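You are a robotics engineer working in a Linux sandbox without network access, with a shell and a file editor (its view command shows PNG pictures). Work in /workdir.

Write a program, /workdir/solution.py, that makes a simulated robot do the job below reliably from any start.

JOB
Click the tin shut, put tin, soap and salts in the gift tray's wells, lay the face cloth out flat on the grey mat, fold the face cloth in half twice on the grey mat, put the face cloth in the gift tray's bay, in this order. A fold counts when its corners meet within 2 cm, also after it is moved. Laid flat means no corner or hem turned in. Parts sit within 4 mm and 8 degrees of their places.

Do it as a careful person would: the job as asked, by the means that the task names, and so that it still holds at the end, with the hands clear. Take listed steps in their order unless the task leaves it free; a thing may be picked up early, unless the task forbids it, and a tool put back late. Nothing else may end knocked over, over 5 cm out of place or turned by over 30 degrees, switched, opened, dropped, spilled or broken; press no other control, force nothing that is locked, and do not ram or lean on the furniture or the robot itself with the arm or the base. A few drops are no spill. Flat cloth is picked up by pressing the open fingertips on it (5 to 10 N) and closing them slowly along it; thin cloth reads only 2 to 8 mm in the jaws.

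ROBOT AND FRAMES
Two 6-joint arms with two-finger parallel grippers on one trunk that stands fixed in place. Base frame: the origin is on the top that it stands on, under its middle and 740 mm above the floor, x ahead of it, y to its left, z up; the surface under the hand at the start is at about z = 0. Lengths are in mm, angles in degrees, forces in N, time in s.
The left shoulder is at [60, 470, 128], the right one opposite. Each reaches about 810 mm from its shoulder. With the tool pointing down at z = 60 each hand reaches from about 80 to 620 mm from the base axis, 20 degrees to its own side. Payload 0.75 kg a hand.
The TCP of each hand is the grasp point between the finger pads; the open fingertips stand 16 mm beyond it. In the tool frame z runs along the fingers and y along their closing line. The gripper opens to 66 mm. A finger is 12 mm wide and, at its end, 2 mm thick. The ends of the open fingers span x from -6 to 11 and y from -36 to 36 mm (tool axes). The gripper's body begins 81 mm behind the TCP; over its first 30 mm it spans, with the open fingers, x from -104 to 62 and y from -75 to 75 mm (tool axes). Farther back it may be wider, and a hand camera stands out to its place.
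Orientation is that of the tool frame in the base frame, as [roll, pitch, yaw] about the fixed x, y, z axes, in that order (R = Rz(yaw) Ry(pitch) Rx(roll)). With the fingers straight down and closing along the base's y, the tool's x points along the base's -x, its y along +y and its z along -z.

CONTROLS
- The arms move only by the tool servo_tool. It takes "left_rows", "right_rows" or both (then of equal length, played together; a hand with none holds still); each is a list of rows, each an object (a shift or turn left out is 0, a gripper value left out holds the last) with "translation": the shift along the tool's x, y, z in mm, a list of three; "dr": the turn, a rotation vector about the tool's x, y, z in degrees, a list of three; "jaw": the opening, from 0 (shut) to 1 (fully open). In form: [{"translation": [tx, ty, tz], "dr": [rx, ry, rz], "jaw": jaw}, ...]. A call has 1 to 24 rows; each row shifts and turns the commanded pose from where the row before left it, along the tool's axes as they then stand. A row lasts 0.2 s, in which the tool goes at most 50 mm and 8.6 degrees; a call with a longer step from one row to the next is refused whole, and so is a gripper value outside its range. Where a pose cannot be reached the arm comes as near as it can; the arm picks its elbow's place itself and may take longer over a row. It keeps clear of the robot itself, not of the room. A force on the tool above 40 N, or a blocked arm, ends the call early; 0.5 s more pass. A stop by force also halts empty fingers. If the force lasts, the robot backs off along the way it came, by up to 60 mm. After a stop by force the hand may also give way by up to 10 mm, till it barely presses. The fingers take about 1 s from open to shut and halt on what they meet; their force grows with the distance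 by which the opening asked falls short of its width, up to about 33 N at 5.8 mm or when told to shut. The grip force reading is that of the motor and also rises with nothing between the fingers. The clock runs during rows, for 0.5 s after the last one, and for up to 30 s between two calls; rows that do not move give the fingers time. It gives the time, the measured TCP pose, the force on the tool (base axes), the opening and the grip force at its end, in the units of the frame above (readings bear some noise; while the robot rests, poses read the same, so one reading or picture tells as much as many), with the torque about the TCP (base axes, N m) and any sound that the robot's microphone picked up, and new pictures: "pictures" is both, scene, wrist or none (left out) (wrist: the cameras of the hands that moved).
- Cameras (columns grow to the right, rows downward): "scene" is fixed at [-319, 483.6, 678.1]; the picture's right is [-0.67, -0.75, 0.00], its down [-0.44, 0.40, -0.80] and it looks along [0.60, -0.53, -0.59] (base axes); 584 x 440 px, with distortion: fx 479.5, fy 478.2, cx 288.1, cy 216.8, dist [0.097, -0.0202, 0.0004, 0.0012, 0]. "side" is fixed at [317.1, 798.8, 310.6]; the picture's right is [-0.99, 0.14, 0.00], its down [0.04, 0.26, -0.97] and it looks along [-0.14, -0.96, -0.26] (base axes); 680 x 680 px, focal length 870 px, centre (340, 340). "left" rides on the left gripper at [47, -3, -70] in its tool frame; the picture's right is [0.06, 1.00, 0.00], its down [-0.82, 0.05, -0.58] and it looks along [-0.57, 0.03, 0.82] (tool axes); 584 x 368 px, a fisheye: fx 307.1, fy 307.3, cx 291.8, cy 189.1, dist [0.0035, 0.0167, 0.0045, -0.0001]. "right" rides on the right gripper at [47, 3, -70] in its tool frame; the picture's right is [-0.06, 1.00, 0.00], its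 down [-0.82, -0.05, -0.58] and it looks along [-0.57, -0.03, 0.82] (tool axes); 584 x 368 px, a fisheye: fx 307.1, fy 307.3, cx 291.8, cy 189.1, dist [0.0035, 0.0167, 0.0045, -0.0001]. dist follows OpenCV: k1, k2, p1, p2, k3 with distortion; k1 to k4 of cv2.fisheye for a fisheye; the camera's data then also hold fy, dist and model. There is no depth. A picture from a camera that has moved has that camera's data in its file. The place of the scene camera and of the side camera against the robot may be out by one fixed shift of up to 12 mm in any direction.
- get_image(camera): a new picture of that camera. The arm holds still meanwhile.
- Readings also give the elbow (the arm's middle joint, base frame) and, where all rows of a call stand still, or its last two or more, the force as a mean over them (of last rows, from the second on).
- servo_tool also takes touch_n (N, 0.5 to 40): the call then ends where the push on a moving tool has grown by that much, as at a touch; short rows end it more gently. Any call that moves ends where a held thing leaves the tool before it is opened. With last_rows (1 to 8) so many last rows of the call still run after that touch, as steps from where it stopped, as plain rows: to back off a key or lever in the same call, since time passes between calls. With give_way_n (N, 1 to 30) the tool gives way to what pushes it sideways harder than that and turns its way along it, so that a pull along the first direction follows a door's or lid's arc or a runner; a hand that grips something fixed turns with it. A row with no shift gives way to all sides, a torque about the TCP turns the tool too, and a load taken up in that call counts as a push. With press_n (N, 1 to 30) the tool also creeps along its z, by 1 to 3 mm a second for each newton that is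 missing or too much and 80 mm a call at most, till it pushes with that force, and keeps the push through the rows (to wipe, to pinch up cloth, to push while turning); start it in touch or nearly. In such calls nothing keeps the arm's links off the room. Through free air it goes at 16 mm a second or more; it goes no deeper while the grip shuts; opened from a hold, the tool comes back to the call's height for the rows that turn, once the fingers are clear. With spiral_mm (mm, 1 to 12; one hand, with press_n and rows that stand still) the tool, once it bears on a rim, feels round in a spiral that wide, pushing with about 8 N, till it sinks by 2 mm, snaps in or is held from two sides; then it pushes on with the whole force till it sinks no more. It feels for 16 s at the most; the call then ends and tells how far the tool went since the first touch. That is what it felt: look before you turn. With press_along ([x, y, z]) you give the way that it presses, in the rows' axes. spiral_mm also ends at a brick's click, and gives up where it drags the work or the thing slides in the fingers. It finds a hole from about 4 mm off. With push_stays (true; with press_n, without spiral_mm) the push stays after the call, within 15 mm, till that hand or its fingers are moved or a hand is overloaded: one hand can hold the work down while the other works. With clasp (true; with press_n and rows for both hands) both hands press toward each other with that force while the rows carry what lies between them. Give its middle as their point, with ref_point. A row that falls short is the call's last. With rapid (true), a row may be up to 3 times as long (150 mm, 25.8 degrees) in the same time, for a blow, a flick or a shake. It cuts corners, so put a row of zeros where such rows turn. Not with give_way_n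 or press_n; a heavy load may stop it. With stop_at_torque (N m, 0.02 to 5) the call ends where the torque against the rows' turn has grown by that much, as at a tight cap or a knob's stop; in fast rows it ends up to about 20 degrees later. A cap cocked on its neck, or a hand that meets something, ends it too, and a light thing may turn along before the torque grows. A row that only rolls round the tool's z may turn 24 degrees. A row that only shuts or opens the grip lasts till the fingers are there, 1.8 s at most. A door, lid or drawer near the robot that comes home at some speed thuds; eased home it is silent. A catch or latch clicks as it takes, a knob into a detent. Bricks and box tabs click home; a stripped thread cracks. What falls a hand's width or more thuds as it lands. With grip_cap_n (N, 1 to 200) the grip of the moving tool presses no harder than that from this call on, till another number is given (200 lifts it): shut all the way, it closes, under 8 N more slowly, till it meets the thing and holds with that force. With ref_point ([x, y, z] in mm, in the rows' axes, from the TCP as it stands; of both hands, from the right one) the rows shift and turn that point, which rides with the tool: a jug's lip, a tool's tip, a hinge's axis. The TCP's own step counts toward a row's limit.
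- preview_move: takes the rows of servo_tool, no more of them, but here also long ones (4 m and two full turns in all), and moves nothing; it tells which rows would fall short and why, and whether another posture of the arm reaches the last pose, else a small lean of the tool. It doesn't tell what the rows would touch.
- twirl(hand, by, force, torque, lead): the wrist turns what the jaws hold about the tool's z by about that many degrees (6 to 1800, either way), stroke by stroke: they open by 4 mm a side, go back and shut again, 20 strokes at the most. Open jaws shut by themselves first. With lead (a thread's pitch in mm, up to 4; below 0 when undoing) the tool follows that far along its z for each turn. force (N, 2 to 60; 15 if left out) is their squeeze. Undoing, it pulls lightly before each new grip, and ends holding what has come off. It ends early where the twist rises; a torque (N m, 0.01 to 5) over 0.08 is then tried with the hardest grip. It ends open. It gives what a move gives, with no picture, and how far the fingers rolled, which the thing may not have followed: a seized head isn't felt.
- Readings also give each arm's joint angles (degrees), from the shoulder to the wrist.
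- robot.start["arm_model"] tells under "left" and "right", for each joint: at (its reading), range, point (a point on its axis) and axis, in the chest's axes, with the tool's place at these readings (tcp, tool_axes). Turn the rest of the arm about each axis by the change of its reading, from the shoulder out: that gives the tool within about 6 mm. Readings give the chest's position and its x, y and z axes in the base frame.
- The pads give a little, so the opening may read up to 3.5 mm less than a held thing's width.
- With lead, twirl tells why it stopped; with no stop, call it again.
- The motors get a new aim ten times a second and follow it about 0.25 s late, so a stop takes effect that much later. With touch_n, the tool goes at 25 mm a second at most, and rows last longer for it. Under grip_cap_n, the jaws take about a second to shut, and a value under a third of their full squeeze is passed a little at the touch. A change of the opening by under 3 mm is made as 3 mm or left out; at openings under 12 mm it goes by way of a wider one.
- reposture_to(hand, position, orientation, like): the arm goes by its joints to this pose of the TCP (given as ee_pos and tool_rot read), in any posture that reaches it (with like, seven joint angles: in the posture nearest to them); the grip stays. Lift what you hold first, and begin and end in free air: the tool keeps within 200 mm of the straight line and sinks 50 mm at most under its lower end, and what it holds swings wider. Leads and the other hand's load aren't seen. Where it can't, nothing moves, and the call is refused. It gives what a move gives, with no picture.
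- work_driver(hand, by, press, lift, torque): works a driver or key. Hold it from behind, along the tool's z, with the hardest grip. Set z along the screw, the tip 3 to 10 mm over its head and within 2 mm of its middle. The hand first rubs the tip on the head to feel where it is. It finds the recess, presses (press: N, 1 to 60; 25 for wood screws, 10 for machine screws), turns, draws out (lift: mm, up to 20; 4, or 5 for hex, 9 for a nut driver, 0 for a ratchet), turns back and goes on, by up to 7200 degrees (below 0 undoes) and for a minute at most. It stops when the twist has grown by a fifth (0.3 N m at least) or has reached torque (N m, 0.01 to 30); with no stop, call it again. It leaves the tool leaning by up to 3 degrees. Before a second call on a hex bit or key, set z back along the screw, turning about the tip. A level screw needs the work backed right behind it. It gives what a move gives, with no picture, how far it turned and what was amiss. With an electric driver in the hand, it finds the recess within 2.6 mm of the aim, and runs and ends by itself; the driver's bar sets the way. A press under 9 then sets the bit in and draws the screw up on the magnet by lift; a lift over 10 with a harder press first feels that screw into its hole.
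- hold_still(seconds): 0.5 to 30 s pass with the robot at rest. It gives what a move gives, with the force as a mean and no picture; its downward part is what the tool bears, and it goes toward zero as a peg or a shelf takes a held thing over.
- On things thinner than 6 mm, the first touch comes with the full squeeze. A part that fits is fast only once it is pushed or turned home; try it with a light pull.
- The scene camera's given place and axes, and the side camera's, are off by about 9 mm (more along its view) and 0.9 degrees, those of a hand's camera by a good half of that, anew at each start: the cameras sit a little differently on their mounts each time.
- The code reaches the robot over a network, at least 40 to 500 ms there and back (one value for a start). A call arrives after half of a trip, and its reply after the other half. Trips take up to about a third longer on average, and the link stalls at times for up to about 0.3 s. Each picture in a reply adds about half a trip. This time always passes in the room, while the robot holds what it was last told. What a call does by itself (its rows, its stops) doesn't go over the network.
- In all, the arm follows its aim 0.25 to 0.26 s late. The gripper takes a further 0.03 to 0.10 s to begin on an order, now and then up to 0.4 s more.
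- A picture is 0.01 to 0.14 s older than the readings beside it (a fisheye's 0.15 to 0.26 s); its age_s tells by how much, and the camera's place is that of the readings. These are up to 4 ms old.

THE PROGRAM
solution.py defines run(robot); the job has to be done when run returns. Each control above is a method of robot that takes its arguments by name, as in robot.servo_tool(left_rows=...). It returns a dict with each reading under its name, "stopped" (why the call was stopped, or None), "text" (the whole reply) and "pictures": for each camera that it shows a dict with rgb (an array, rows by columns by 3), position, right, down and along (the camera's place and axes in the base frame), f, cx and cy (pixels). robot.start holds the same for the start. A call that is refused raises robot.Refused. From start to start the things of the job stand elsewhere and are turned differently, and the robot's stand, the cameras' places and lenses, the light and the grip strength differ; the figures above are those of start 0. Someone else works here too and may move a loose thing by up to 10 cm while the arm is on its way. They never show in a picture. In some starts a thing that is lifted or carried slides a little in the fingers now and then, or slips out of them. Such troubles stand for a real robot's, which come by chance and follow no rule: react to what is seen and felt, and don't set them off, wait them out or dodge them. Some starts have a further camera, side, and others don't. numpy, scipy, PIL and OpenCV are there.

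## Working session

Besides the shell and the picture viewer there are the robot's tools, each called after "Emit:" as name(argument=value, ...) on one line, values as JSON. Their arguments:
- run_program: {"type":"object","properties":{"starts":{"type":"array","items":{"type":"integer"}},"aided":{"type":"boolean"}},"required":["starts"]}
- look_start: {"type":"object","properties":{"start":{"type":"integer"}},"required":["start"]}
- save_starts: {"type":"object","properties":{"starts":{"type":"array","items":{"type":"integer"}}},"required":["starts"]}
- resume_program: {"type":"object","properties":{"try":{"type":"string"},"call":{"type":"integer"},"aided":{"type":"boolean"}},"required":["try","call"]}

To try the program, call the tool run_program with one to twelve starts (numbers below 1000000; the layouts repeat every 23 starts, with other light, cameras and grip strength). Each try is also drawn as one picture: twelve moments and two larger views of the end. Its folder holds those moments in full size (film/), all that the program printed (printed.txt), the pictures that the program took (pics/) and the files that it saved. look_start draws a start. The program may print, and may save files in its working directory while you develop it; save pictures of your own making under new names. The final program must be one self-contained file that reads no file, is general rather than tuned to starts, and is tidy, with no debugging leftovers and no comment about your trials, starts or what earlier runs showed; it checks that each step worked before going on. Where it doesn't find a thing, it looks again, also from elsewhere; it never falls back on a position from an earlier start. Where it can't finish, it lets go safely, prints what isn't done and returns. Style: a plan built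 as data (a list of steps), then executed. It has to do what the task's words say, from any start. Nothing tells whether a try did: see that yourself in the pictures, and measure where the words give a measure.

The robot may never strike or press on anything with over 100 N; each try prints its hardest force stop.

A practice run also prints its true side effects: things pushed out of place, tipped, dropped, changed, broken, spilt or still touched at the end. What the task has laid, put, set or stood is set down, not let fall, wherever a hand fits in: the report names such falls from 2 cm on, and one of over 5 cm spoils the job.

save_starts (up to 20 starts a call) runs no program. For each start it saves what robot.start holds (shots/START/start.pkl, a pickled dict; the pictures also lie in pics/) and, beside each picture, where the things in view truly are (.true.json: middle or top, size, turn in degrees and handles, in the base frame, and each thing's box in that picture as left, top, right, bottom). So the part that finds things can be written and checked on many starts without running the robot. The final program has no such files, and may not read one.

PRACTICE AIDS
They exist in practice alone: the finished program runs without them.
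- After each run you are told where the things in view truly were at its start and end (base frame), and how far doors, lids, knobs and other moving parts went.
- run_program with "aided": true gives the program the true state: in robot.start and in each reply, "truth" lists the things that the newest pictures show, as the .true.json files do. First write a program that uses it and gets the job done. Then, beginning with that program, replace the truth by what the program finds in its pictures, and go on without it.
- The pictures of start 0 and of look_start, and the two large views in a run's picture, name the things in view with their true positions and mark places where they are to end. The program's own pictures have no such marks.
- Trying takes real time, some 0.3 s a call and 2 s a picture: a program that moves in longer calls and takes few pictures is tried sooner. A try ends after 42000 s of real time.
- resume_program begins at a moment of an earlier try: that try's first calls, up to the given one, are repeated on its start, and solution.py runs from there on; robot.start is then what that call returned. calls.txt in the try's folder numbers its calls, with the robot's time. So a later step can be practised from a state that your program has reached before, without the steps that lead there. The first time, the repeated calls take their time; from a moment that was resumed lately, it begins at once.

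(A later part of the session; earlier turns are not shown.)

```bash
cd /workdir && cat src/h_hands.py
```

```text
# ---------------------------------------------------------------- cloth moves

class Hem:
    """One hand's part in a fold. It takes the hem `inset` from a corner, one finger beyond the hem, and turns it
    over till that corner lies `bias` off the lying one. Both come with their neighbours along their hems."""

    DEPTH, GAP, DRAG, RISE, LEAN, OPEN = 46.0, 60.0, 25.0, 85.0, 45, 40.0
    FLAP, EDGE, SKIM = {1: (0.2, 53.0), 2: (0.15, 39.0)}, {1: 3.0, 2: 15.0}, 3.0

    def __init__(self, arm, corners, lying, inset, layers, bias=(0.0, 0.0), twist=0.0, length=CLOTH_SIDE):
        self.arm, self.inset, self.layers, self.bias, self.length = arm, inset, layers, bias, length
        self.corner, self.along = corners[0], unit(corners[1] - corners[0])
        self.lying, self.lying_along = lying[0], unit(lying[1] - lying[0])
        self.side = np.sign(across(self.along) @ (self.lying - self.corner))
        self.way = across(self.along) * self.side
        self.twist = twist + wrap(bearing(self.lying_along) - bearing(self.along))
        self.tilt = self.end_tilt = self.lean = 0.0
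        self.taut = None

    def upright(self):
        point = self.corner + self.along * self.inset + self.way * (self.DEPTH - self.GAP / 2)
        yaw = bearing(self.along if self.layers == 1 else -self.along)
        return stance(point, 0, self.arm.facing(point, yaw), self.along * self.tilt)

    def grip(self, height=0.0):
        """The pose for the pinch, leaning so that one finger meets the cloth as the other meets the mat."""
        back = -self.along * height * math.tan(math.radians(self.tilt))
        return swung(shifted(self.upright(), back, height), self.way * (2 + 2.5 * self.layers))

    def drawn(self, draw):
        return shifted(self.upright(), -self.way * draw, LAYER * self.layers + 6)

    def follow(self, corner):
        """Take the lying corner where it is seen. A strip that one hand draws has swung about that hand."""
        if self.layers > 1:
            swing = (self.lying - corner) @ self.along / ((corner - self.taut[:2]) @ self.way)
            self.twist += self.side * math.degrees(swing)
        self.lying = corner

    def end(self):
        """Where to let go. The flap in the jaws grows with what the taut cloth lacks of its length."""
        flap = np.polyval(self.FLAP[self.layers], self.length - (self.lying - self.taut[:2]) @ self.way)
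        along = heading(bearing(self.along) + self.twist)
        point = self.lying + self.bias + along * self.inset - across(along) * self.side * flap
        height = LAYER * (self.layers + 1) + self.OPEN / 2 * math.sin(math.radians(self.lean))
        return stance(point, height, self.taut[3] + self.twist, along * self.end_tilt)

    def arc(self, tenths):
        """Poses along the way over. At the top the fingers keep out of the camera's line to the lying corner;
        then they come to lean so that the flap falls forward."""
        end, aside = self.end(), -self.along * (4 + self.end_tilt / 2) * (self.layers > 1)
        return [swung(self.taut + (end - self.taut) * (1 - math.cos(angle)) / 2
                      + np.r_[0, 0, self.RISE, 0, aside] * math.sin(angle),
                      -self.way * self.lean * np.clip(angle - math.pi / 2, 0, 1))
                for angle in np.multiply(tenths, math.pi / 10)]

    def release(self):
        """The poses by which the open fingers draw out from under the flap."""
        end = self.arc([10])[0]
        out = end - np.r_[50 * tool_frame(end)[:3, 2], 0, 0, 0]
        return [out, swung(shifted(out, up=30), self.way * self.lean)]

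    def wipe(self):
        """The poses by which shut fingertips sweep over the flap, just above it, to push out what stands in a ridge."""
        along, end = heading(bearing(self.along) + self.twist), self.end()
        point = self.lying + self.bias + along * 25
        return [np.r_[point - across(along) * self.side * back, 2 * LAYER * self.layers + up, end[3:]]
                for back, up in ((85, 35), (85, self.SKIM + 5), (80, self.SKIM), (10, self.SKIM), (10, 40))]

    def trial(self, changes):
        other = copy.copy(self)
        vars(other).update(changes)
        return other

    def first_poses(self, draw):
        return [shifted(self.drawn(draw), up=35), self.drawn(draw), self.grip(), self.grip(60)]

    def last_poses(self):
        return self.release() + self.arc((10, 9, 8, 6, 4, 2)) + self.wipe()[::3] * (self.layers > 1)

    def after(self, draw):
        """The hem as it should be after that draw."""
        return self.trial({"taut": self.drawn(draw), "lying": self.lying - self.way * (draw + self.DRAG)})


class Hands:
    """The ways of looking at, sliding, pinching and laying cloth."""

    VIEWS = ((470, 150, -20), (520, -150, -20), (520, 90, -20), (540, -90, -20), (540, 0, -20))
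    LEAST_GAP = {1: 2.5, 2: 5.2, 4: 7.5}  # by the number of layers in the jaws
    STARTS = [{"tilt": tilt} for tilt in sorted(range(-36, 37, 4), key=abs)]
    ENDS = [{"lean": lean, "end_tilt": tilt}
            for lean in range(Hem.LEAN, -1, -5) for tilt in sorted(range(-24, 25, 4), key=abs)]

    def __init__(self, world):
        self.world, self.rig = world, world.rig
        self.left, self.right = world.arms

    def glance(self, arm, point, distance, twist, tilt, height):
        """The cloth in two pictures from one pose, the fingers open and shut, each filling in the other."""
        self.world.park(self.left if arm is self.right else self.right)
        camera = self.world.look(arm, point, distance, twist, tilt, 25)
        if camera is None:
            return None
        self.rig.stay([arm], 6, jaw=0, pictures="wrist")
        shut = self.world.camera(arm)
        darker = cv2.GaussianBlur(brightness(camera.rgb) - brightness(shut.rgb), (0, 0), 1.5) > 30
        hidden = ndimage.binary_dilation(ndimage.binary_opening(darker, iterations=2), iterations=4)
        shut.rgb = np.where(hidden[..., None], camera.rgb, shut.rgb)
        return ClothView(shut, height)

    def view(self, arm, point, height=CLOTH_HEIGHT, scale=1.0):
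        """The most complete view that can be had of the cloth near a point; None if it does not show."""
        best = None
        for distance, twist, tilt in self.VIEWS:
            view = self.glance(arm, point, distance * scale, twist, tilt, height)
            if view is None or view.area < 3000:
                if best is None and view is not None:
                    return None
                continue
            print("   view", view.middle, "area %.2f" % (view.area / CLOTH_SIDE ** 2), "open %.2f" % view.open.mean())  # DEBUG
            best = view if best is None or view.open.mean() > best.open.mean() else best
            if view.whole:
                break
            point = view.middle
        return best

    def fits(self, arm, pose, room=20):
        return self.world.headroom(pose) > 0.3 * room and self.world.can_stand(arm, pose, room)

    def leaned(self, arm, pose, axis=None, most=45):
        """The pose with the least added lean that suits the arm, along `axis` if given; None if there is none."""
        ways = [heading(arm.outward(pose) + more) for more in (0, 45, -45, 90, -90, 135, -135, 180)]
        for lean in range(0, most + 1, 3):
            for way in (ways if axis is None else [axis, -axis])[:None if lean else 1]:
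                candidate = pose + np.r_[0, 0, 0, 0, way * lean]
                if self.fits(arm, candidate):
                    return candidate
        return None

    def reach(self, arm, pose, axis=None):
        found = self.leaned(arm, pose, axis)
        if found is None:
            print("! unreachable", arm.side, pose)  # DEBUG
            raise Trouble("the face cloth is out of the " + arm.side + " hand's reach")
        return found

    def come_down(self, poses, gap, height):
        """Bring the fingertips from above to `height` over their poses."""
        if len(poses) == 1:
            self.world.park(self.left if self.right in poses else self.right)
        return all(self.world.travel(arm, self.reach(arm, shifted(pose, up=60)), jaw=gap, rest=0)
                   for arm, pose in sorted(poses.items(), key=lambda item: item[0] is self.left)) and all(
            self.rig.move({arm: [shifted(pose, up=up)] for arm, pose in poses.items()}, speed=70, rest=0)
            for up in (height + 8, height))

    def rise(self, arms):
        paths = {}
        for arm in arms:
            above = shifted(arm.goal, up=50)
            suited = self.leaned(arm, above) if self.fits(arm, arm.goal) else None
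            paths[arm] = [above if suited is None else suited]
        self.rig.move(paths, speed=120, rest=0)

    def slide(self, strokes, force=4.0, height=9):
        """Press shut fingertips on the cloth and draw it along; `strokes` gives each arm's line of points."""
        for apart in (8, 16, 24, 32):
            paths = {}
            for arm, points in strokes.items():
                side = 1 if arm is self.right else -1
                poses = [stance(point, 0, 90 * side, (-6, apart * side)) if len(strokes) > 1
                         else stance(point, 0, arm.outward(np.mean(points, 0))) for point in points]
                paths[arm] = np.array([self.reach(arm, pose) for pose in poses])
            if len(paths) == 1 or min(room_between(*poses) for poses in zip(*paths.values())) > 15:
                break
        else:
            raise Trouble("the hands have no room side by side")
        if self.come_down({arm: path[0] for arm, path in paths.items()}, 0, height):
            run = np.r_[0, np.cumsum(np.max([norm(np.diff(path[:, :2], axis=0)) for path in paths.values()], 0) + 1)]
            marks = np.r_[np.linspace(0, run[-1], int(np.clip(run[-1] / 18, 3, 16)) + 1)[1:], run[-1]]
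            self.rig.play({arm: [None] * 7 + [shifted(np.array([np.interp(mark, run, values) for values in path.T]),
                                                      up=height) for mark in marks]
                           for arm, path in paths.items()}, press_n=force)
        self.rise(strokes)

    def pinch(self, grips, layers, height, force, gap):
        """Press the open fingertips down from `height` over their poses and close them slowly on all the layers."""
        down = np.mean([-tool_frame(pose)[2, :3] for pose in grips.values()], 0)
        if all(self.rig.move({arm: [shifted(pose, up=up)] for arm, pose in grips.items()}, speed=70, rest=0)
               for up in (height + 9, height)):
            for still in (7, 3, 3):
                gaps = {arm: min(arm.gap, gap) * np.r_[np.ones(still), 2 / 3, 1 / 3, 0] for arm in grips}
                if self.rig.stay(grips, still + 4, jaw=gaps, press_n=force, press_along=unit(down).tolist()):
                    break
        if not self.holds(grips, layers):
            raise Trouble("the face cloth was not caught in all its layers")

    def holds(self, arms, layers=1):
        return all(self.LEAST_GAP[layers] < arm.gap < 30 and arm.grip > 2 for arm in arms)

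    def carry(self, paths, speed, **options):
        arrived = self.rig.move(paths, speed=speed, **options)
        if not self.holds(paths):
            raise Trouble("the face cloth slipped from the fingers")
        if not arrived:
            raise Trouble("the hand was held up on its way with the face cloth")

    def suit(self, hems, options, poses):
        """Give each hem one of the earliest options whose poses suit its arm and keep the hands apart."""
        fitting = []
        for hem in hems:
            trials = ((rank, option, poses(hem.trial(option))) for rank, option in enumerate(options))
            suited = (trial for trial in trials if all(self.fits(hem.arm, pose) for pose in trial[2]))
            fitting.append(list(islice(suited, 6)))
        for choice in sorted(product(*fitting), key=lambda choice: sum(rank ** 2 for rank, _, _ in choice)):
            if len(hems) == 1 or min(map(room_between, choice[0][2], choice[1][2])) > 35:
                for hem, (_, option, _) in zip(hems, choice):
                    vars(hem).update(option)
                return True
        return False

    def lay_out_moves(self, hems, draw):
        """Tilt the hands as little, and lean them at the end as far, as may be; the draw, cut short if need be."""
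        for draw in np.r_[np.arange(draw, 10, -12), 10]:
            if (self.suit(hems, self.STARTS, lambda hem: hem.first_poses(draw))
                    and self.suit(hems, self.ENDS, lambda hem: hem.after(draw).last_poses())):
                return draw
        raise Trouble("there is no room to fold the face cloth")

    def close_view(self, arm, height):
        """The cloth in the newest picture, from close by; what is dark beyond and between the fingertips is shadow."""
        camera = self.world.camera(arm)
        tips = camera.pixels(carry(arm.true_tool(), TIP + np.outer([-1, 1], [0, arm.gap / 2, 0])))
        rows, columns = np.indices(camera.rgb.shape[:2])
        between = np.abs(columns - tips[:, 0].mean()) < np.ptp(tips[:, 0]) / 2 - 15
        return ClothView(camera, height, between | (rows < tips[:, 1].min() - 20))

    def sight_corner(self, hem, corner, legs):
        found = self.close_view(hem.arm, Hem.EDGE[hem.layers]).corner_near(corner, legs)
        print("!  corner", None if found is None else (found - corner).round(1))  # DEBUG
        return found

    def aim(self, hems):
        """From the top of the arc, see where the lying corners are; a cloth that has swung round lands askew."""
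        seen = [self.sight_corner(hem, hem.lying, (hem.lying_along * 90, -hem.way * 70)) for hem in hems]
        if all(corner is not None for corner in seen):
            swing = (seen[0] - hems[0].lying - seen[-1] + hems[-1].lying) @ hems[0].way
            for hem in hems:
                hem.bias = hem.bias - hems[0].along * 0.36 * np.clip(swing, -14, 14)
        for hem, corner in zip(hems, seen):
            if corner is not None:
                hem.follow(corner)
        if not all(self.fits(hem.arm, pose, 8) for hem in hems for pose in hem.last_poses()):
            self.suit(hems, self.ENDS, Hem.last_poses)
            print("!  resuit", [(h.lean, h.end_tilt) for h in hems])  # DEBUG

    def turn_over(self, hems, draw):
        """Pinch the hems, draw the cloth taut, carry them over onto the lying corners and let the flaps fall."""
        rig, arms, layers = self.rig, [hem.arm for hem in hems], hems[0].layers
        draw = self.lay_out_moves(hems, draw)
        print("!  plan", round(draw), [(h.tilt, h.lean, h.end_tilt) for h in hems], uv(self, hems[0].way, hems[0].lying))  # DEBUG
        if self.left not in arms:
            self.world.park(self.left)
        for hem in hems[::-1]:
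            self.world.travel(hem.arm, hem.grip(60), jaw=Hem.GAP, rest=0)
        rig.move({hem.arm: [hem.grip(45)] for hem in hems}, speed=70, rest=2, pictures="wrist")
        for hem in hems:
            hem.corner = self.sight_corner(hem, hem.corner, (hem.along * 90, hem.way * 60))
            if hem.corner is None:
                raise Trouble("the face cloth is not where it was")
        self.pinch({hem.arm: hem.grip() for hem in hems}, layers, LAYER * layers + 3, 6, Hem.GAP)
        print("!  took", [arm.gap for arm in arms], [(hem.arm.pose() - hem.grip())[:3].round() for hem in hems], uv(self, hems[0].way, hems[0].lying))  # DEBUG
        closer = (hems[-1].grip() - hems[0].grip() - arms[-1].pose() + arms[0].pose())[:2] @ hems[0].along
        for hem in hems:
            hem.inset += closer / 2
        self.carry({hem.arm: [hem.drawn(3), hem.drawn(draw)] for hem in hems}, 70)
        for hem in hems:
            hem.taut = np.r_[hem.arm.pose()[:3], hem.arm.goal[3:]]
            hem.lying = hem.lying - hem.way * (draw + Hem.DRAG)
        print("!  taut", [hem.taut[:3].round(1) for hem in hems], uv(self, hems[0].way, hems[0].lying))  # DEBUG
        self.carry({hem.arm: hem.arc(range(1, 6)) for hem in hems}, 90, rest=2, pictures="wrist")
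        self.aim(hems)
        print("!  apex", ["%.1f" % (hem.length - (hem.lying - hem.taut[:2]) @ hem.way) for hem in hems], uv(self, hems[0].way, hems[0].lying))  # DEBUG
        self.carry({hem.arm: hem.arc(range(6, 10)) for hem in hems}, 80, rest=0)
        self.carry({hem.arm: hem.arc([10]) for hem in hems}, 60)
        print("!  down", [(arm.pose() - arm.goal)[:3].round() for arm in arms], uv(self, hems[0].way, hems[0].lying))  # DEBUG
        rig.stay(arms, 3, jaw=Hem.OPEN)
        print("!  open", uv(self, hems[0].way, hems[0].lying))  # DEBUG
        rig.move({hem.arm: hem.release() for hem in hems}, speed=70, rest=2, pictures="wrist")
        print("!  done", uv(self, hems[0].way, hems[0].lying), tell(self, hems[0].way))  # DEBUG

    def wipe(self, hem):
        poses = hem.wipe()
        self.rig.go(hem.arm, *poses[:2], speed=80, jaw=0)
        self.rig.go(hem.arm, *poses[2:4], speed=50)
        self.rig.go(hem.arm, poses[4], speed=80, rest=4, jaw=FULL_GAP, pictures="wrist")
        print("!  wiped", uv(self, hem.way, hem.lying), tell(self, hem.way))  # DEBUG
```

```bash
cd /workdir && cat src/i_folder.py src/z_plan.py
```

```text
# ---------------------------------------------------------------- laying out, folding and packing the cloth

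class Folder:
    """The steps with the face cloth."""

    SKEW, OVER_RIGHT, OVER_LEFT, ASIDE = 7.8, 5.5, -2.5, -2.1
    NEAR_X, LEFT_Y = 150.0, -44.0
    BITE, PRESS = 19, 13
    LIFTING = ((2, 40), (0, 97), (-20, 159), (-45, 212))
    LAYING = ((133, 204), (133, 146), (119, 115), (80, 75), (40, 35), (14, 9), (0, 0))

    def __init__(self, world, packer):
        self.world, self.packer, self.hands = world, packer, Hands(world)
        self.left, self.right = world.arms
        self.goal = self.view = None
        self.folds = 0

    # ------------------------------------------------------------ room on the mat

    def tray_edge(self):
        """How far to the right the tray reaches."""
        return carry(self.world.tray, raised(box_corners((0, 0), TRAY_SIZE), 0))[:, 1].min()

    def make_room(self):
        """Choose the cloth's place on the mat, and slide the tray off it if need be."""
        mat, slack = self.world.mat[:2, 3], (np.array(MAT_SIZE) - CLOTH_SIDE) / 2 - 14
        beside = self.tray_edge() - CLOTH_SIDE / 2 - 18
        self.goal = np.clip([215, beside if -186 < beside < -150 else -150], mat - slack, mat + slack)
        lack = self.goal[1] - beside
        if lack > 3:
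            self.packer.slide_tray(self.world.tray[:2, 3] + [0, lack + 25])

    # ------------------------------------------------------------ seeing

    def find(self, point=None, height=CLOTH_HEIGHT, scale=1.0, first=None):
        """Look at the cloth where it is expected, else all over the table."""
        spots = [(self.right, self.goal + offset) for offset in ([80, -280], [0, 0], [220, -100], [120, -450])]
        spots += [(self.left, self.world.tray[:2, 3]), (self.left, np.array([400.0, 150.0]))]
        for arm, spot in ([] if point is None else [(first or self.right, point)]) + spots:
            self.view = self.hands.view(arm, spot, height, scale)
            if self.view is not None:
                return self.view
            scale = 1.0
        raise Trouble("the face cloth could not be found")

    def lies_flat(self):
        sheet = self.view.sheet
        print("!  sheet %.2f" % (self.view.area / CLOTH_SIDE ** 2), sheet.sides.round(), "%.1f" % sheet.misfit, self.view.whole, tell(self))  # DEBUG
        return self.view.open.mean() > 0.93 and sheet.misfit < 13 and np.abs(sheet.sides - CLOTH_SIDE).max() < 12

    def lies_as_strip(self):
        strip = self.view.sheet
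        print("!  strip", strip.sides.round(), "%.1f" % strip.misfit)  # DEBUG
        return strip.misfit < 24 and 115 < strip.size[0] < 165 and 260 < strip.size[1] < 310

    def lies_as_square(self):
        square = self.view.sheet
        print("!  square", square.sides.round(), "%.1f" % square.misfit)  # DEBUG
        return square.misfit < 28 and 110 < square.size.min() and square.size.max() < 170

    def lies_in_bay(self):
        outline = carry(inverse(self.world.tray), raised(self.view.outline, 0))
        return np.percentile(outside_box(outline, BAY_CENTRE, BAY_SIZE), 95) < 6

    def next_action(self):
        """Look at the cloth afresh and tell which action its state calls for."""
        self.find(None if self.view is None else self.view.middle, LAYER * 2 ** self.folds - 3)
        if self.folds == 2 and self.lies_in_bay():
            return self.packer.put_tray_back
        if outside_box(carry(inverse(self.world.tray), raised(self.view.middle, 0)), (0, 0), TRAY_SIZE) < 0:
            raise Trouble("the face cloth lies across the gift tray")
        if self.folds and self.lies_as_square():
            self.folds = 2
            return self.pack
        if self.folds and self.lies_as_strip():
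            return self.fold_twice
        return self.lay_flat

    def clean_corners(self):
        corners = [corner for corner in self.view.corners() if corner.flaw < 6]
        print("   corners", [(c.point.round(), round(c.inward), round(float(c.flaw), 1)) for c in corners])  # DEBUG
        return corners

    def left_reaches(self, corner):
        return self.hands.leaned(self.left, stance(corner.inside(24), 0, -90), most=30) is not None

    def overhang(self, sheet):
        return outside_box(carry(inverse(self.world.mat), raised(sheet.corners, 0)), (0, 0), MAT_SIZE).max()

    # ------------------------------------------------------------ laying out

    def draw_out(self):
        """Draw the heap by its best corner to the far left of the mat."""
        end = np.array([425.0, min(max(self.goal[1] + 115, -25), self.tray_edge() - 30)])
        corners = self.clean_corners()
        if corners:
            start = min(corners, key=lambda corner: corner.flaw + norm(corner.point - end) / 40).inside(22)
        else:
            start = self.view.front(unit(end - self.view.middle), 18)
        self.hands.slide({self.right: (start, end)})
        self.find(end + unit(start - end) * 150)

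    def swing_round(self):
        """Draw the corner that is to lie near and left toward its place, which frees the corner next to it."""
        end = np.array([190.0, self.goal[1] + 115])
        start = min(self.clean_corners(), key=lambda corner: norm(corner.point - end)).inside(22)
        print("!  swing", start.round(), end.round())  # DEBUG
        self.hands.slide({self.right: (start, end)})
        self.find(self.goal + [60, -20])

    def near_hem(self):
        """Two neighbouring corners, left and right, by which both hands can draw the cloth to its place."""
        pairs = [(a, b) for a, b in product(self.clean_corners(), repeat=2)
                 if 200 < norm(a.point - b.point) < 295 and 62 < bearing(a.point - b.point) < 150
                 and (self.view.middle - a.point) @ across(b.point - a.point) > 0 and self.left_reaches(a)]
        return min(pairs, default=None,
                   key=lambda pair: pair[0].flaw + pair[1].flaw + abs(bearing(pair[0].point - pair[1].point) - 90) / 3)

    def spread(self, hem):
        """Draw the hem taut and square to the mat, then toward the robot."""
        starts = [corner.inside(24) for corner in hem]
        ends = np.array([102.0, self.goal[1]]) + [[0, 133], [0, -128]]
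        x = max(min(start[0] for start in starts) - 10, ends[0][0])
        self.hands.slide({arm: (start, np.array([x, end[1]]), end)
                          for arm, start, end in zip((self.left, self.right), starts, ends)})
        self.find(self.goal)

    def free_run(self, start, way, most):
        """How far a fingertip can draw the cloth that way before it nears the tray, the robot or the table's ends."""
        for length in range(0, int(most), 5):
            point = start + way * (length + 5)
            if (point[0] > 530 and way[0] > 0 or point[0] < (110 if point[1] > -130 else 40) and way[0] < 0
                    or point[1] > self.tray_edge() - 28 and way[1] > 0 or point[1] < -490 and way[1] < 0
                    or not 175 < norm(point - self.right.base) < 660):
                return length
        return most

    def draw(self, way, length):
        start = self.view.front(way, 18)
        shift = way * self.free_run(start, way, length)
        print("!  draw", start.round(), shift.round())  # DEBUG
        self.hands.slide({self.right: (start, start + shift)})
        self.find(self.view.middle + shift)

    def move_by(self, shift):
        """Draw the flat cloth by a shift, or by as much of it as there is room for."""
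        def gain(way):
            wanted = max(shift @ way, 0)
            return wanted ** 2 - (wanted - min(self.free_run(self.view.front(way, 18), way, wanted), wanted)) ** 2

        way = max((heading(bearing(shift) + more) for more in sorted(range(-60, 61, 15), key=abs)), key=gain)
        self.draw(way, shift @ way + 8)

    def unroll(self):
        """Draw the cloth away from what is turned under, which rolls out behind it."""
        square = self.view.full_square()
        rim = np.vstack([line_edge(a, b, 10)[:, :2] for a, b in zip(square, np.roll(square, -1, 0))] + [square])
        lack = np.maximum(outside_polygon(rim, self.view.outline), 0.1)
        way = -unit(lack ** 2 @ (rim - square.mean(0)))
        length = 2 * lack.max() + 90
        short = length - self.free_run(self.view.front(way, 18), way, length)
        if short > 30:
            self.draw(-way, short)
        self.draw(way, length)

    def lay_flat(self):
        self.folds = 0
        self.find()
        for share in (0.8, 0.45, 0.45, 0.35):
            if self.view.area > share * CLOTH_SIDE ** 2:
                return self.smooth()
            self.draw_out()
        raise DeadEnd("the face cloth would not open")

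    def smooth(self):
        spread, areas = False, []
        for attempt in range(8):
            areas.append(self.view.area / CLOTH_SIDE ** 2)
            if attempt >= 4 and areas[-1] < min(areas[-4] + 0.04, 0.7):
                raise DeadEnd("the face cloth would not open")
            if self.lies_flat():
                sheet = self.view.sheet
                shift, askew = self.goal - sheet.middle, abs(bearing(sheet.ahead))
                print("!  place", shift.round(), round(askew), round(self.overhang(sheet)))  # DEBUG
                if askew < 11 and np.all(np.abs(shift) < [32, 22]) and self.overhang(sheet) < 3 * attempt + 2:
                    return
                if askew < 7:
                    self.move_by(shift)
                elif shift[0] < -45 and self.left_reaches(sheet.corner(2)):
                    self.spread((sheet.corner(2), sheet.corner(3)))
                else:
                    self.move_by(shift + [90, 0])
            elif self.near_hem() and not spread:
                self.spread(self.near_hem())
                spread = True
            elif attempt == 0 and self.clean_corners():
                self.swing_round()
            else:
                self.unroll()
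        raise Trouble("the face cloth would not lie flat")

    # ------------------------------------------------------------ folding

    def fold_once(self):
        """Turn the far hem over toward the robot, askew by what the second fold will take back."""
        sheet = self.view.sheet
        far_right, far_left, near_left, near_right = sheet.corners
        side = unit(near_left - near_right)
        way, twist = across(side), math.degrees((self.OVER_LEFT - self.OVER_RIGHT) / CLOTH_SIDE)
        bias = side * self.SKEW - way * 0.06 * (sheet.middle[1] + 146)
        hems = [Hem(arm, corners, lying, 25, 1, bias + way * over, twist) for arm, corners, lying, over in (
            (self.left, (far_left, far_right), (near_left, near_right), self.OVER_LEFT),
            (self.right, (far_right, far_left), (near_right, near_left), self.OVER_RIGHT))]
        self.hands.turn_over(hems, self.NEAR_X - min(near_left[0], near_right[0]) - Hem.DRAG)
        self.folds = 1
        self.find(hems[0].lying - side * 140 - way * 70, 2 * LAYER - 3, 0.8)
        if not self.lies_as_strip():
            raise Trouble("the first fold's corners do not meet")

    def line_up(self):
        """Draw the strip to the right, where the hand that folds it has room to lean clear of the mast and the tray."""
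        strip = self.view.sheet
        left_y = max(self.LEFT_Y, self.world.mat[1, 3] - MAT_SIZE[1] / 2 + 205)
        shift = np.array([0, left_y - strip.corners[1:3, 1].mean()])
        if shift[1] < -16:
            start = self.view.front(unit(shift), 30)
            self.hands.slide({self.right: (start, start + shift)}, height=2 * LAYER + 3)
            self.find(strip.middle + shift, 2 * LAYER - 3, 0.8)
            print("!  lined", shift.round(), (self.view.middle - strip.middle).round(), tell(self))  # DEBUG
            if not self.lies_as_strip():
                raise Trouble("the first fold has come apart")

    def fold_twice(self):
        """Turn the strip's right end over onto its left end, so that the first fold comes to lie on itself."""
        self.line_up()
        strip = self.view.sheet
        far_right, far_left, near_left, near_right = strip.corners
        aside = self.ASIDE + np.clip(strip.sides[1] - strip.sides[3], -8, 8)
        hem = Hem(self.right, (near_right, far_right), (near_left, far_left), 50, 2, strip.ahead * aside,
                  length=strip.size[1])
        self.hands.turn_over([hem], min(near_left[1] + 70 - self.tray_edge(), near_right[1] + 335, 50))
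        self.folds = 2
        self.hands.wipe(hem)
        self.find(hem.lying + (hem.along - hem.way) * 70, 3 * LAYER, 0.65)
        if not self.lies_as_square():
            raise Trouble("the second fold's corners do not meet")

    # ------------------------------------------------------------ packing

    def corner_grip(self, square):
        """A pose that pinches an open edge beside the four corners, and the way from there into the cloth."""
        corner, arm = square.corners[2], self.left
        legs = unit(square.corners[[1, 3]] - corner)
        for side, tilt, flip in product((1, 0), sorted(range(-28, 29, 4), key=abs), (0, 180)):
            along, inward = legs[side], legs[1 - side]
            point = corner + along * 31 + inward * self.BITE
            pose = swung(stance(point, 0, arm.facing(point, bearing(along) + flip), along * tilt), inward * 13)
            if all(self.hands.fits(arm, shifted(pose, up=up)) for up in (0, 60)):
                return pose, inward
        raise Trouble("the folded face cloth is out of reach")

    def way_into_bay(self, grip, diagonal, middle):
        """A path that lays the hanging cloth along a diagonal of the bay; `middle` is from the grip."""
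        tray, choices = self.world.tray, []
        for quarter in range(4):
            spin = bearing(tray[:, 0]) + 45 + 90 * quarter - bearing(diagonal)
            turned = turn([0, 0, spin])[:2, :2]
            point = carry(tray, raised(BAY_CENTRE, 0))[:2] - turned @ middle
            end = stance(point, BAY_FLOOR + 13, self.left.facing(point, grip[3] + spin), turned @ grip[4:])
            wished = [shifted(end, turned @ diagonal * run, rise) for run, rise in self.LAYING]
            path = [self.hands.leaned(self.left, pose, most=21) for pose in wished]
            if all(pose is not None for pose in path):
                choices.append((abs(end[3] - grip[3]) + 8 * norm(np.subtract(path, wished)[:, 4:]).max(), path))
        if not choices:
            raise Trouble("the bay is out of reach")
        return min(choices, key=lambda choice: choice[0])[1]

    def pack(self):
        """Take the folded cloth by its four corners, so that they stay together, and lay it in the bay."""
        hands, arm, square = self.hands, self.left, self.view.sheet
        self.packer.find_tray()
        corner, diagonal = square.corners[2], unit(square.middle - square.corners[2])
        grip, inward = self.corner_grip(square)
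        path = self.way_into_bay(grip, diagonal, square.middle - grip[:2] - inward * 15)
        self.world.park(self.right)
        self.world.travel(arm, shifted(grip, up=60), jaw=FULL_GAP, rest=2, pictures="wrist")
        seen = hands.close_view(arm, 2.5 * LAYER).corner_near(corner, unit(square.corners[[1, 3]] - corner) * 70)
        print("!  stack", grip.round(), None if seen is None else (seen - corner).round(1), uv(self, across(square.ahead), seen))  # DEBUG
        if seen is None:
            raise Trouble("the folded face cloth is not where it was")
        grip = shifted(grip, seen - corner)
        hands.pinch({arm: grip}, 4, 14, self.PRESS, FULL_GAP)
        print("!  took", arm.gap, (arm.pose() - grip)[:3].round(), tell(self))  # DEBUG
        hands.carry({arm: [hands.reach(arm, shifted(grip, diagonal * run, rise)) for run, rise in self.LIFTING]}, 90)
        print("!  hang", arm.gap, tell(self), path[0].round(), path[-1].round())  # DEBUG
        self.world.travel(arm, path[0], height=212, speed=120)
        hands.carry({arm: path[1:]}, 90)
        print("!  laid", arm.gap, tell(self))  # DEBUG
        hands.rig.stay([arm], 5, jaw=FULL_GAP)
        hands.rise([arm])
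        T = turn([0, 0, path[-1][3] - grip[3]])[:2, :2]  # DEBUG
        print("!  free", tell(self, T @ across(square.ahead)))  # DEBUG
        self.find(carry(self.world.tray, raised(BAY_CENTRE, 0))[:2], BAY_FLOOR + 3 * LAYER, 0.65, arm)
        print("!  bay", tell(self, T @ across(square.ahead)), (carry(inverse(self.world.tray), raised(self.view.middle, 0))[:2] - BAY_CENTRE).round())  # DEBUG
        if not self.lies_in_bay():
            raise Trouble("the face cloth does not lie in the bay")

    def inspect(self):
        if not self.lies_as_square():
            self.find(self.view.middle, BAY_FLOOR + 3 * LAYER, 0.8, self.left)
            if not self.lies_as_square():
                raise Trouble("the face cloth's corners have come apart")


# ---------------------------------------------------------------- the plan

Step = namedtuple("Step", "name action mend", defaults=[None])
MOST_MENDS = 4
UNREADABLE = (ValueError, ArithmeticError, IndexError, cv2.error)  # raised by a picture with too little in it


def plan(world):
    """The steps in their order. After a trouble, a step's `mend` tells which action to go on from."""
    packer = Packer(world)
    folder = Folder(world, packer)
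    return [
        Step("find the gift tray and the grey mat", world.survey),
        Step("click the tin shut", packer.shut_tin),
        Step("put the tin in its well", partial(packer.fill_well, SHUT_TIN)),
        Step("put the soap in its well", partial(packer.fill_well, SOAP)),
        Step("put the salts in their well", partial(packer.fill_well, SALTS)),
        Step("make room on the mat", folder.make_room),
        Step("lay the face cloth out flat", folder.lay_flat, folder.next_action),
        Step("fold the face cloth in half", folder.fold_once, folder.next_action),
        Step("fold the face cloth in half again", folder.fold_twice, folder.next_action),
        Step("put the face cloth in the bay", folder.pack, folder.next_action),
        Step("have the gift tray where it stood", packer.put_tray_back),
        Step("have the face cloth still folded", folder.inspect),
    ]


def clear_hands(world):
    """Set down whatever is held, let go, and take both hands up and away."""
    rig = world.rig
    for arm in world.arms:
        if arm.gap > 2 and arm.grip > 2:
            rig.go(arm, shifted(arm.goal, up=min(8 - arm.goal[2], 0)), touch_n=12)
            rig.stay([arm], 3, jaw=min(arm.gap + 30, FULL_GAP))
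        if arm.goal[2] < 90:
            rig.go(arm, world.within_reach(arm, shifted(arm.goal, up=95 - arm.goal[2])), speed=100)
    for arm in world.arms[::-1]:
        world.travel(arm, world.rest_pose(arm))


def run(robot):
    world = World(Rig(robot))
    steps = plan(world)
    index, mends, troubled = 0, 0, False
    while index < len(steps):
        try:
            if troubled:
                index = [step.action for step in steps].index(steps[index].mend())
            steps[index].action()
            index, troubled = index + 1, False
        except (Trouble, robot.Refused, *UNREADABLE) as trouble:
            print("! could not " + steps[index].name + ":", trouble)
            clear_hands(world)
            mends, troubled = mends + 1, True
            if steps[index].mend is None or mends > MOST_MENDS or isinstance(trouble, DeadEnd):
                print("! not done:", "; ".join(step.name for step in steps[index:]))
                return
    clear_hands(world)
```

```bash
cd /workdir && cat src/d_world.py && cat dev/e28.py dev/passive.py dev/tell.py dev/w.py dev/snap.py dev/build.sh && cat tmp/r80.py && cat dev/addrun.py
```

```text
# ---------------------------------------------------------------- looking and calibrating

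HAND_POINTS = np.array([[x, y, z] for x, y, z in (
    (3, -36, 12), (3, 36, 12), (3, -50, -45), (3, 50, -45), (25, -75, -85), (25, 75, -85), (-25, -75, -85),
    (-25, 75, -85), (62, 0, -85), (-104, -25, -95), (-104, 25, -95), (-104, 0, -140), (0, 0, -140), (0, 0, -200))])


def room_for_hand(pose, bases):
    """How far a hand at this pose stays from the mast and the arms' bases."""
    points = carry(tool_frame(pose), HAND_POINTS)
    mast = norm(points[:, :2] + np.outer(np.maximum(points[:, 2] - 80, 0), [0.3, 0]))
    room = (mast - np.interp(points[:, 2], [60, 75, 95, 110], [50, 35, 35, 24])).min()
    for base in bases:
        room = min(room, (norm(points[:, :2] - base) - np.where(points[:, 2] < 25, 112, 78)).min())
    return room


def room_between(first, second):
    """How far two hands at these poses stay from each other."""
    way = unit(first[:2] - second[:2])
    near, far = (carry(tool_frame(pose), HAND_POINTS)[:, :2] @ way for pose in (second, first))
    return far.min() - near.max()


class Sighting:
    """A shape seen by a hand's camera, with the arm's readings at that moment."""

    def __init__(self, arm, thing, fit, play):
        self.arm, self.thing, self.local = arm, thing, fit.local
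        self.joints, self.read = arm.joints, arm.read
        spread = 0.36 * np.linalg.inv(fit.information + np.diag([1e-3] * 3 + [1e-2] * 3))
        spread += np.diag(np.repeat(play, 3) ** 2)
        self.whiten = np.linalg.cholesky(np.linalg.inv(spread)).T


class World:
    """Where tray and mat are, and the arms' calibration against them."""

    def __init__(self, rig):
        self.rig = rig
        self.arms = (rig.left, rig.right)
        self.places = {}
        self.sightings = []

    @property
    def tray(self):
        return self.places[TRAY]

    @property
    def mat(self):
        return self.places[MAT]

    def can_stand(self, arm, pose, room=15):
        return room_for_hand(pose, [other.base for other in self.arms]) > room and arm.reaches(pose)

    def headroom(self, pose):
        """How far the hand's body stays above the tray and the filled wells."""
        points = carry(inverse(self.tray) @ tool_frame(pose), HAND_POINTS[2:])
        tops = np.where(outside_box(points, (0, 0), TRAY_SIZE) < 12, TRAY_TOP, 0.0)
        tops[outside_box(points, (0, TIN_WELL[1]), (186, 60)) < 18] = 68
        return (points[:, 2] - tops).min()

    def rest_pose(self, arm):
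        """Out of the other arm's way, high over the table."""
        point = arm.base + [210, -0.1 * arm.base[1]]
        return stance(point, 220, arm.outward(point))

    def park(self, arm, **options):
        rest = self.rest_pose(arm)
        if norm(arm.goal[:3] - rest[:3]) > 5 and not self.travel(arm, rest, **options):
            free = stance(arm.goal[:2] + [60, 0], arm.goal[2] + 80, arm.goal[3])
            if not (self.rig.go(arm, free, speed=80) and self.travel(arm, rest, **options)):
                raise Trouble("the " + arm.side + " arm is held up")

    def within_reach(self, arm, pose):
        """The pose, drawn at its height toward the arm's rest as far as it must be."""
        way = (self.rest_pose(arm) - pose) * [1, 1, 0, 1, 1, 1]
        return next((pose + way * share for share in np.arange(0, 1, 0.04) if arm.reaches(pose + way * share)), pose)

    def travel(self, arm, pose, height=110, speed=220, **options):
        """Go to a pose by way of a safe height."""
        path = []
        if norm(pose[:2] - arm.goal[:2]) > 30:
            first, last = (shifted(end, up=max(height - end[2], 0)) for end in (arm.goal, pose))
            count = math.ceil(max(norm((last - first)[:3]) / 88, norm((last - first)[3:]) / 21))
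            shares = np.linspace(0, 1, count + 1)[int(arm.goal[2] >= height):count + int(pose[2] < height)]
            path = [self.within_reach(arm, first + (last - first) * share) for share in shares]
        return self.rig.go(arm, *path, pose, speed=speed, **options)

    def vantage(self, arm, target, distance, twist, tilt, aim):
        """A pose near the wished one whose camera sees `target` at the angle `aim` from the fingers' line."""
        wishes = sorted(((abs(more) / 30 + abs(lean) / 8 + (1 - near) * 14, more, lean, near)
                         for more in range(-150, 151, 30) for lean in (-16, -8, 0, 8, 16, 32, 48)
                         for near in (1.0, 0.9, 0.8)))
        for _, more, lean, near in wishes:
            yaw = arm.outward(target) + twist + more
            pose = stance((0, 0), 0, yaw, heading(yaw) * (tilt + lean))
            tool = tool_frame(pose)
            sight = tool[:3, :3] @ turn([0, -aim, 0])[:, 2]
            pose[:3] += raised(target, 0) - sight * distance * near - carry(tool, arm.mount[:3, 3])
            if pose[2] > 100 and abs(tilt + lean) < 40 and self.can_stand(arm, pose, 40):
                return pose
        return None

    def camera(self, arm):
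        """The arm's newest picture, placed by the calibration."""
        if arm.side not in self.rig.reply["pictures"]:
            self.rig.stay([arm], 2, pictures="wrist")
        camera = Camera(self.rig.reply["pictures"][arm.side])
        camera.place = arm.true_tool() @ arm.mount
        return camera

    def look(self, arm, target, distance, twist, tilt, aim=30):
        """A picture of the target by that arm's camera, or None if it cannot get there."""
        pose = self.vantage(arm, target, distance, twist, tilt, aim)
        if pose is None:
            return None
        other = self.arms[arm is self.arms[0]]
        if norm(other.goal[:2] - pose[:2]) < 330:
            self.park(other)
        self.travel(arm, pose, rest=2, jaw=FULL_GAP, pictures="wrist")
        return self.camera(arm)

    def clear_for(self, thing, camera):
        """The pixels in which nothing known hides the thing's edges."""
        clear = clear_mask(camera.rgb) & ~ndimage.binary_dilation(cloth_mask(camera.rgb), iterations=4)
        if thing is MAT and TRAY in self.places:
            clear &= ~box_mask(camera, self.tray, TRAY_SIZE, TRAY_TOP, 15)
        return clear

    def level(self, place):
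        return flat_frame(place[0, 3], place[1, 3], bearing(place[:, 0]))

    def discover(self, arm, thing, spots, part):
        """Search the table for a thing, from one spot after another."""
        for spot, twist in spots:
            for enough in (part, 0.7 * part):
                camera = self.look(arm, spot, 430, twist, -28)
                if camera is None:
                    break
                fit = thing.find(camera, self.clear_for(thing, camera))
                if thing.trusts(fit, enough):
                    self.places[thing] = self.level(camera.place @ fit.local)
                    self.note(arm, thing, fit)
                    return True
                if not thing.trusts(fit, 0.2):
                    break
                spot = (camera.place @ fit.local)[:2, 3]
        return False

    def note(self, arm, thing, fit):
        self.sightings.append(Sighting(arm, thing, fit, (0.1, 0.05) if thing is None else (0.7, 0.15)))
        self.adjust()

    def sight(self, arm, thing, camera):
        """Add the picture's view of a thing that is already known to the calibration."""
        clear = self.clear_for(thing, camera)
        fit = max((thing.fit(camera, self.places[thing], reach, clear) for reach in (8, 24)),
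                  key=lambda fit: fit.agreed)
        if thing.trusts(fit, 0.25) and norm((camera.place @ fit.local - self.places[thing])[:3, 3]) < 45:
            self.note(arm, thing, fit)
            return True
        return False

    def follow_tray(self, camera, hidden=False, search=False):
        """Update the tray's place from a picture; False if the picture does not bear it out."""
        clear = clear_mask(camera.rgb) & ~ndimage.binary_dilation(cloth_mask(camera.rgb) | hidden, iterations=4)
        fits = [TRAY.fit(camera, self.tray, reach, clear, True) for reach in (8, 24)]
        if search and max(fit.share for fit in fits) < 0.5:
            fits += [TRAY.fit(camera, place, 12, clear, True) for place in TRAY.search(camera, clear)]
        for fit in sorted(fits, key=lambda fit: -fit.agreed * fit.share):
            place = self.level(camera.place @ fit.local)
            moved = norm((place - self.tray)[:2, 3])
            share, agreed = (0.2, 14) if moved < 2 else (0.28, 20) if moved < 8 else (0.5, 70)
            print("   tray", fit.agreed, "%.2f" % fit.share, (inverse(self.tray) @ place)[:2, 3])  # DEBUG
            if fit.share > share and fit.agreed > agreed:
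                self.places[TRAY] = place
                return True
        return False

    def sight_fingers(self, arm, camera):
        """Tie the camera to the fingertips that it sees."""
        fit = finger_edges(arm.gap).fit(camera, camera.place @ inverse(arm.mount), 8, np.ones(camera.rgb.shape[:2]))
        if fit.share > 0.8:
            self.note(arm, None, fit)

    def adjust(self):
        """Fit joint offsets, camera mounts and the things' places to all sightings."""
        things = list(self.places)
        priors = np.tile([1.0, 0.7, 0.7, 2.5, 2.5, 2.5, 5, 5, 5, 0.5, 0.5, 0.5], 2)

        def unpack(values):
            arms = {arm: (part[:6], arm.given_mount @ nudge(part[6:]))
                    for arm, part in zip(self.arms, values[:24].reshape(2, 12))}
            places = {thing: self.places[thing] @ flat_frame(*part)
                      for thing, part in zip(things, values[24:].reshape(-1, 3))}
            return arms, places

        def misses(values):
            arms, places = unpack(values)
            rows = [values[:24] / priors]
            for seen in self.sightings:
                offsets, mount = arms[seen.arm]
                expected = inverse(mount)
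                if seen.thing is not None:
                    expected = expected @ inverse(seen.arm.correction(seen.joints, offsets) @ seen.read)
                    expected = expected @ places[seen.thing]
                miss = expected @ inverse(seen.local)
                rows.append(seen.whiten @ np.r_[miss[:3, 3], turn_of(miss[:3, :3])])
            return np.concatenate(rows)

        mounts = [inverse(arm.given_mount) @ arm.mount for arm in self.arms]
        values = [np.r_[arm.offsets, mount[:3, 3], turn_of(mount[:3, :3])] for arm, mount in zip(self.arms, mounts)]
        solved = least_squares(misses, np.concatenate(values + [np.zeros(3 * len(things))]),
                               loss="soft_l1", f_scale=2.0, max_nfev=12, ftol=1e-3)
        arms, self.places = unpack(solved.x)
        for arm, (offsets, mount) in arms.items():
            before = arm.pose()
            arm.offsets, arm.mount = offsets, mount
            arm.goal = arm.goal + arm.pose() - before
        print("   adjust", len(self.sightings), "chi %.2f" % np.abs(solved.fun).mean(), np.abs(solved.fun).max().round(1), solved.x[:24], self.tray[:2, 3])  # DEBUG

    def survey(self):
        """Find tray and mat, and calibrate each arm on several views of them."""
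        left, right = self.arms
        for arm in self.arms:
            self.rig.unlock(arm, self.rest_pose(arm))
        self.rig.move({arm: [self.rest_pose(arm)] for arm in self.arms}, speed=220, jaw=FULL_GAP)
        if not self.discover(left, TRAY, [((260, 170), 90), ((260, 20), 150), ((200, 280), -150), ((400, 170), 150),
                                          ((150, 120), 150)], 0.45):
            raise Trouble("the gift tray was not found")
        for distance, twist, tilt in ((350, 150, -25), (260, 60, -5), (240, -30, 0), (330, -130, -15)):
            camera = self.look(left, self.tray[:2, 3], distance, twist, tilt)
            if camera is not None and self.sight(left, TRAY, camera) and tilt >= -5:
                camera.place = left.true_tool() @ left.mount
                self.sight_fingers(left, camera)
        if not self.discover(right, MAT, [((190, -170), -150), ((190, -170), 150), ((300, -250), -150),
                                          ((250, -50), -150), ((250, -350), 150)], 0.5):
            raise Trouble("the grey mat was not found")
        between = (self.tray[:2, 3] + self.mat[:2, 3]) / 2
        for arm, target, distance, twist, tilt in (
                (right, self.mat[:2, 3], 370, -60, -20), (right, between, 350, 0, 10),
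                (right, self.mat[:2, 3], 400, 60, -20), (right, self.mat[:2, 3], 310, 150, -5),
                (left, between, 380, -150, -35), (left, self.mat[:2, 3], 370, 0, 12)):
            camera = self.look(arm, target, distance, twist, tilt)
            for thing in (MAT, TRAY) if camera is not None else ():
                self.sight(arm, thing, camera)
                camera.place = arm.true_tool() @ arm.mount
            if camera is not None and arm is right and tilt >= -5:
                self.sight_fingers(arm, camera)

_plan=plan
def plan(W):
    steps=_plan(W); F=steps[6].action.__self__; n=variant(); print('! V',n,*VARY(n)); out=[]
    for k,name in ((6,'lay_flat'),(7,'fold_once'),(8,'fold_twice'),(9,'pack')):
        def wrapped(k=k,f=getattr(F,name)):
            snap(F,str(k)); print('! step',f.__name__[:3],'%.0f'%W.rig.reply['time_s']) if k==6 else 0; f()
        setattr(F,name,wrapped); steps[k]=steps[k]._replace(action=wrapped)
    return steps
VARY=lambda n:()
ECHO=0

def corners_now(rig,cam=None):
    return getattr(rig.robot,'_cloth',None)

def corners_now(rig,cam='side'):
    r=rig.robot
    o=r.get_image(camera=cam if cam in r.start['pictures'] else 'scene'); t=truth(o,'face cloth')
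    if t is None: t=truth(r.get_image(camera='scene'),'face cloth')
    return t
def tell(F,way=None):
    t=corners_now(F.world.rig)
    if t is None: return 'unseen'
    C=np.array(t['own_corners']); print('   cloth',C.astype(int).tolist(),t['lies_open'],t['top_z'])
    D=norm(C[:,None,:2]-C[None,:,:2]); o=t['lies_open']
    if D.max()<120:
        a=np.array([0,1.]) if way is None else way; Q=(C[:,:2]-C[:,:2].mean(0))@np.array([a,-across(a)]).T
        return '<4:%.0f al%s ac%s z%s top%.0f>'%(D.max(),Q[:,0].round().astype(int),Q[:,1].round().astype(int),C[:,2].astype(int),t['top_z'])
    if max(D[1,2],D[0,3])<60: return '<2: %s %s>'%((C[2]-C[1]).astype(int),(C[3]-C[0]).astype(int))
    return '<%.2f %s>'%(o,norm(C-np.roll(C,-1,0)).round().astype(int))

def trueC(F):
    t=corners_now(F.world.rig); return np.array(t['own_corners'],float) if t else np.zeros((4,3))
def uv(F,way,o=None):
    C=trueC(F); Q=(C[:,:2]-(C[:,:2].mean(0) if o is None else o))@np.array([way,-across(way)]).T
    print('   true',C.astype(int).tolist(),'way',np.round(way,4).tolist(),'o',None if o is None else np.round(o,1).tolist())
    return ' '.join('%d,%d,%d'%(round(a),round(b),round(z)) for (a,b),z in zip(Q,C[:,2]))
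def variant():
    import fcntl
    with open('/workdir/tmp/count.txt','a+') as f:
        fcntl.flock(f,fcntl.LOCK_EX); f.seek(0); n=len(f.read()); f.write('x')
    return n

def snap(F,tag):
    import pickle
    W,P=F.world,F.packer; names={TRAY:'TRAY',MAT:'MAT',LID:'LID',TIN:'TIN',SHUT_TIN:'SHUT_TIN',SOAP:'SOAP',SALTS:'SALTS'}
    pickle.dump(dict(n=W.rig.robot.n,arms=[a.__dict__ for a in W.arms],W={names[k]:v for k,v in W.places.items()},P={names[k]:v for k,v in P.places.items()},
        seated=[names[k] for k in P.seated],F={k:v for k,v in F.__dict__.items() if v is None or isinstance(v,(np.ndarray,float,int))},
        view=None if F.view is None else {k:v for k,v in F.view.__dict__.items() if k!='camera'}),open('snap_%s.pkl'%tag,'wb'))
    print('   snap',tag,W.rig.robot.n)
def restore(robot,run,s,tag):
    import pickle
    d=pickle.load(open('/workdir/runs/%03d_start%d/snap_%s.pkl'%(run,s,tag),'rb')); rig=Rig.__new__(Rig); rig.robot,rig.reply,rig.snaps=robot,robot.start,0
    rig.left,rig.right=Arm.__new__(Arm),Arm.__new__(Arm)
    for a,x in zip((rig.left,rig.right),d['arms']): a.__dict__=x; a.update(robot.start)
    W=World(rig); g=globals(); W.places={g[k]:v for k,v in d['W'].items()}; P=Packer(W); P.places={g[k]:v for k,v in d['P'].items()}; P.seated={g[k] for k in d['seated']}
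    F=Folder(W,P); F.__dict__.update(d['F'])
    if d['view']: F.view=ClothView.__new__(ClothView); F.view.__dict__=d['view']
    return F
#!/bin/bash
# usage: build.sh [experiment file]   (with logging wrapper)
cd /workdir
if [ -n "$1" ]; then cat src/[a-y]_*.py dev/cals.py "$@" dev/logwrap.py > solution.py; else cat src/[a-z]_*.py dev/logwrap.py > solution.py; fi
python3 -c "import ast;ast.parse(open('solution.py').read())"
R=[
(439,(286,260,31),(174,316),(238,355,32),(296,390),[[226,238,34],[214,250,22],[214,239,12],[213,230,11]],(305,216)),
(440,(250,194,-96),(362,251),(355,177,-96),(348,108),[[158,266,32],[149,270,25],[161,272,17],[156,258,9]],(202,187)),
(441,(196,212,-86),(298,287),(302,214,-86),(307,144),[[101,266,29],[97,279,17],[92,270,11],[93,255,10]],(154,197)),
(442,(287,223,105),(202,131),(181,202,105),(165,270),[[256,275,31],[252,283,16],[255,281,11],[266,278,9]],(328,224)),
(443,(234,189,-173),(316,91),(242,84,-172),(172,74),[[152,270,31],[144,273,19],[157,281,16],[159,270,10]],(226,217)),
(444,(253,185,-175),(328,85),(254,80,-175),(186,73),[[191,281,31],[186,295,25],[184,292,19],[181,281,13]],(247,220)),
(445,(261,66,39),(143,107),(203,153,39),(255,197),[[214,27,9],[214,26,38],[203,20,29],[204,37,25]],(297,18)),
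(446,(255,218,-136),(377,189),(324,139,-136),(274,90),[[229,332,32],[235,344,18],[235,342,12],[228,330,9]],(221,245)),
(447,(269,206,-8),(218,321),(292,310,-9),(360,300),[[215,237,36],[212,249,26],[215,248,20],[216,237,9]],(256,161)),
(448,(263,170,-39),(276,295),(333,248,-38),(388,206),[[237,210,34],[237,231,27],[236,232,19],[217,230,17]],(232,136)),
(449,(223,211,-75),(309,303),(326,231,-76),(345,164),[[120,249,31],[111,257,25],[110,243,17],[115,234,13]],(187,197)),
]
import sys,numpy as np
run=int(sys.argv[1]); exec(open('/workdir/tmp/r%d.py'%run).read())
exec(open('/workdir/dev/t94.py').read().split('if __name__')[0]); judge([r[:6] for r in R])
s=open('/workdir/dev/ends.py').read()
if 'ENDS[%d]'%run not in s: open('/workdir/dev/ends.py','a').write('\nENDS[%d]=%r\n'%(run,{r[0]:(r[6],r[5]) for r in R}))
exec(open('/workdir/dev/t104.py').read().split('if __name__')[0])
for r,v in zip(R,data([run])[1]): print(r[0],'p t A B',f(v),'%.1f'%mx(v))
```

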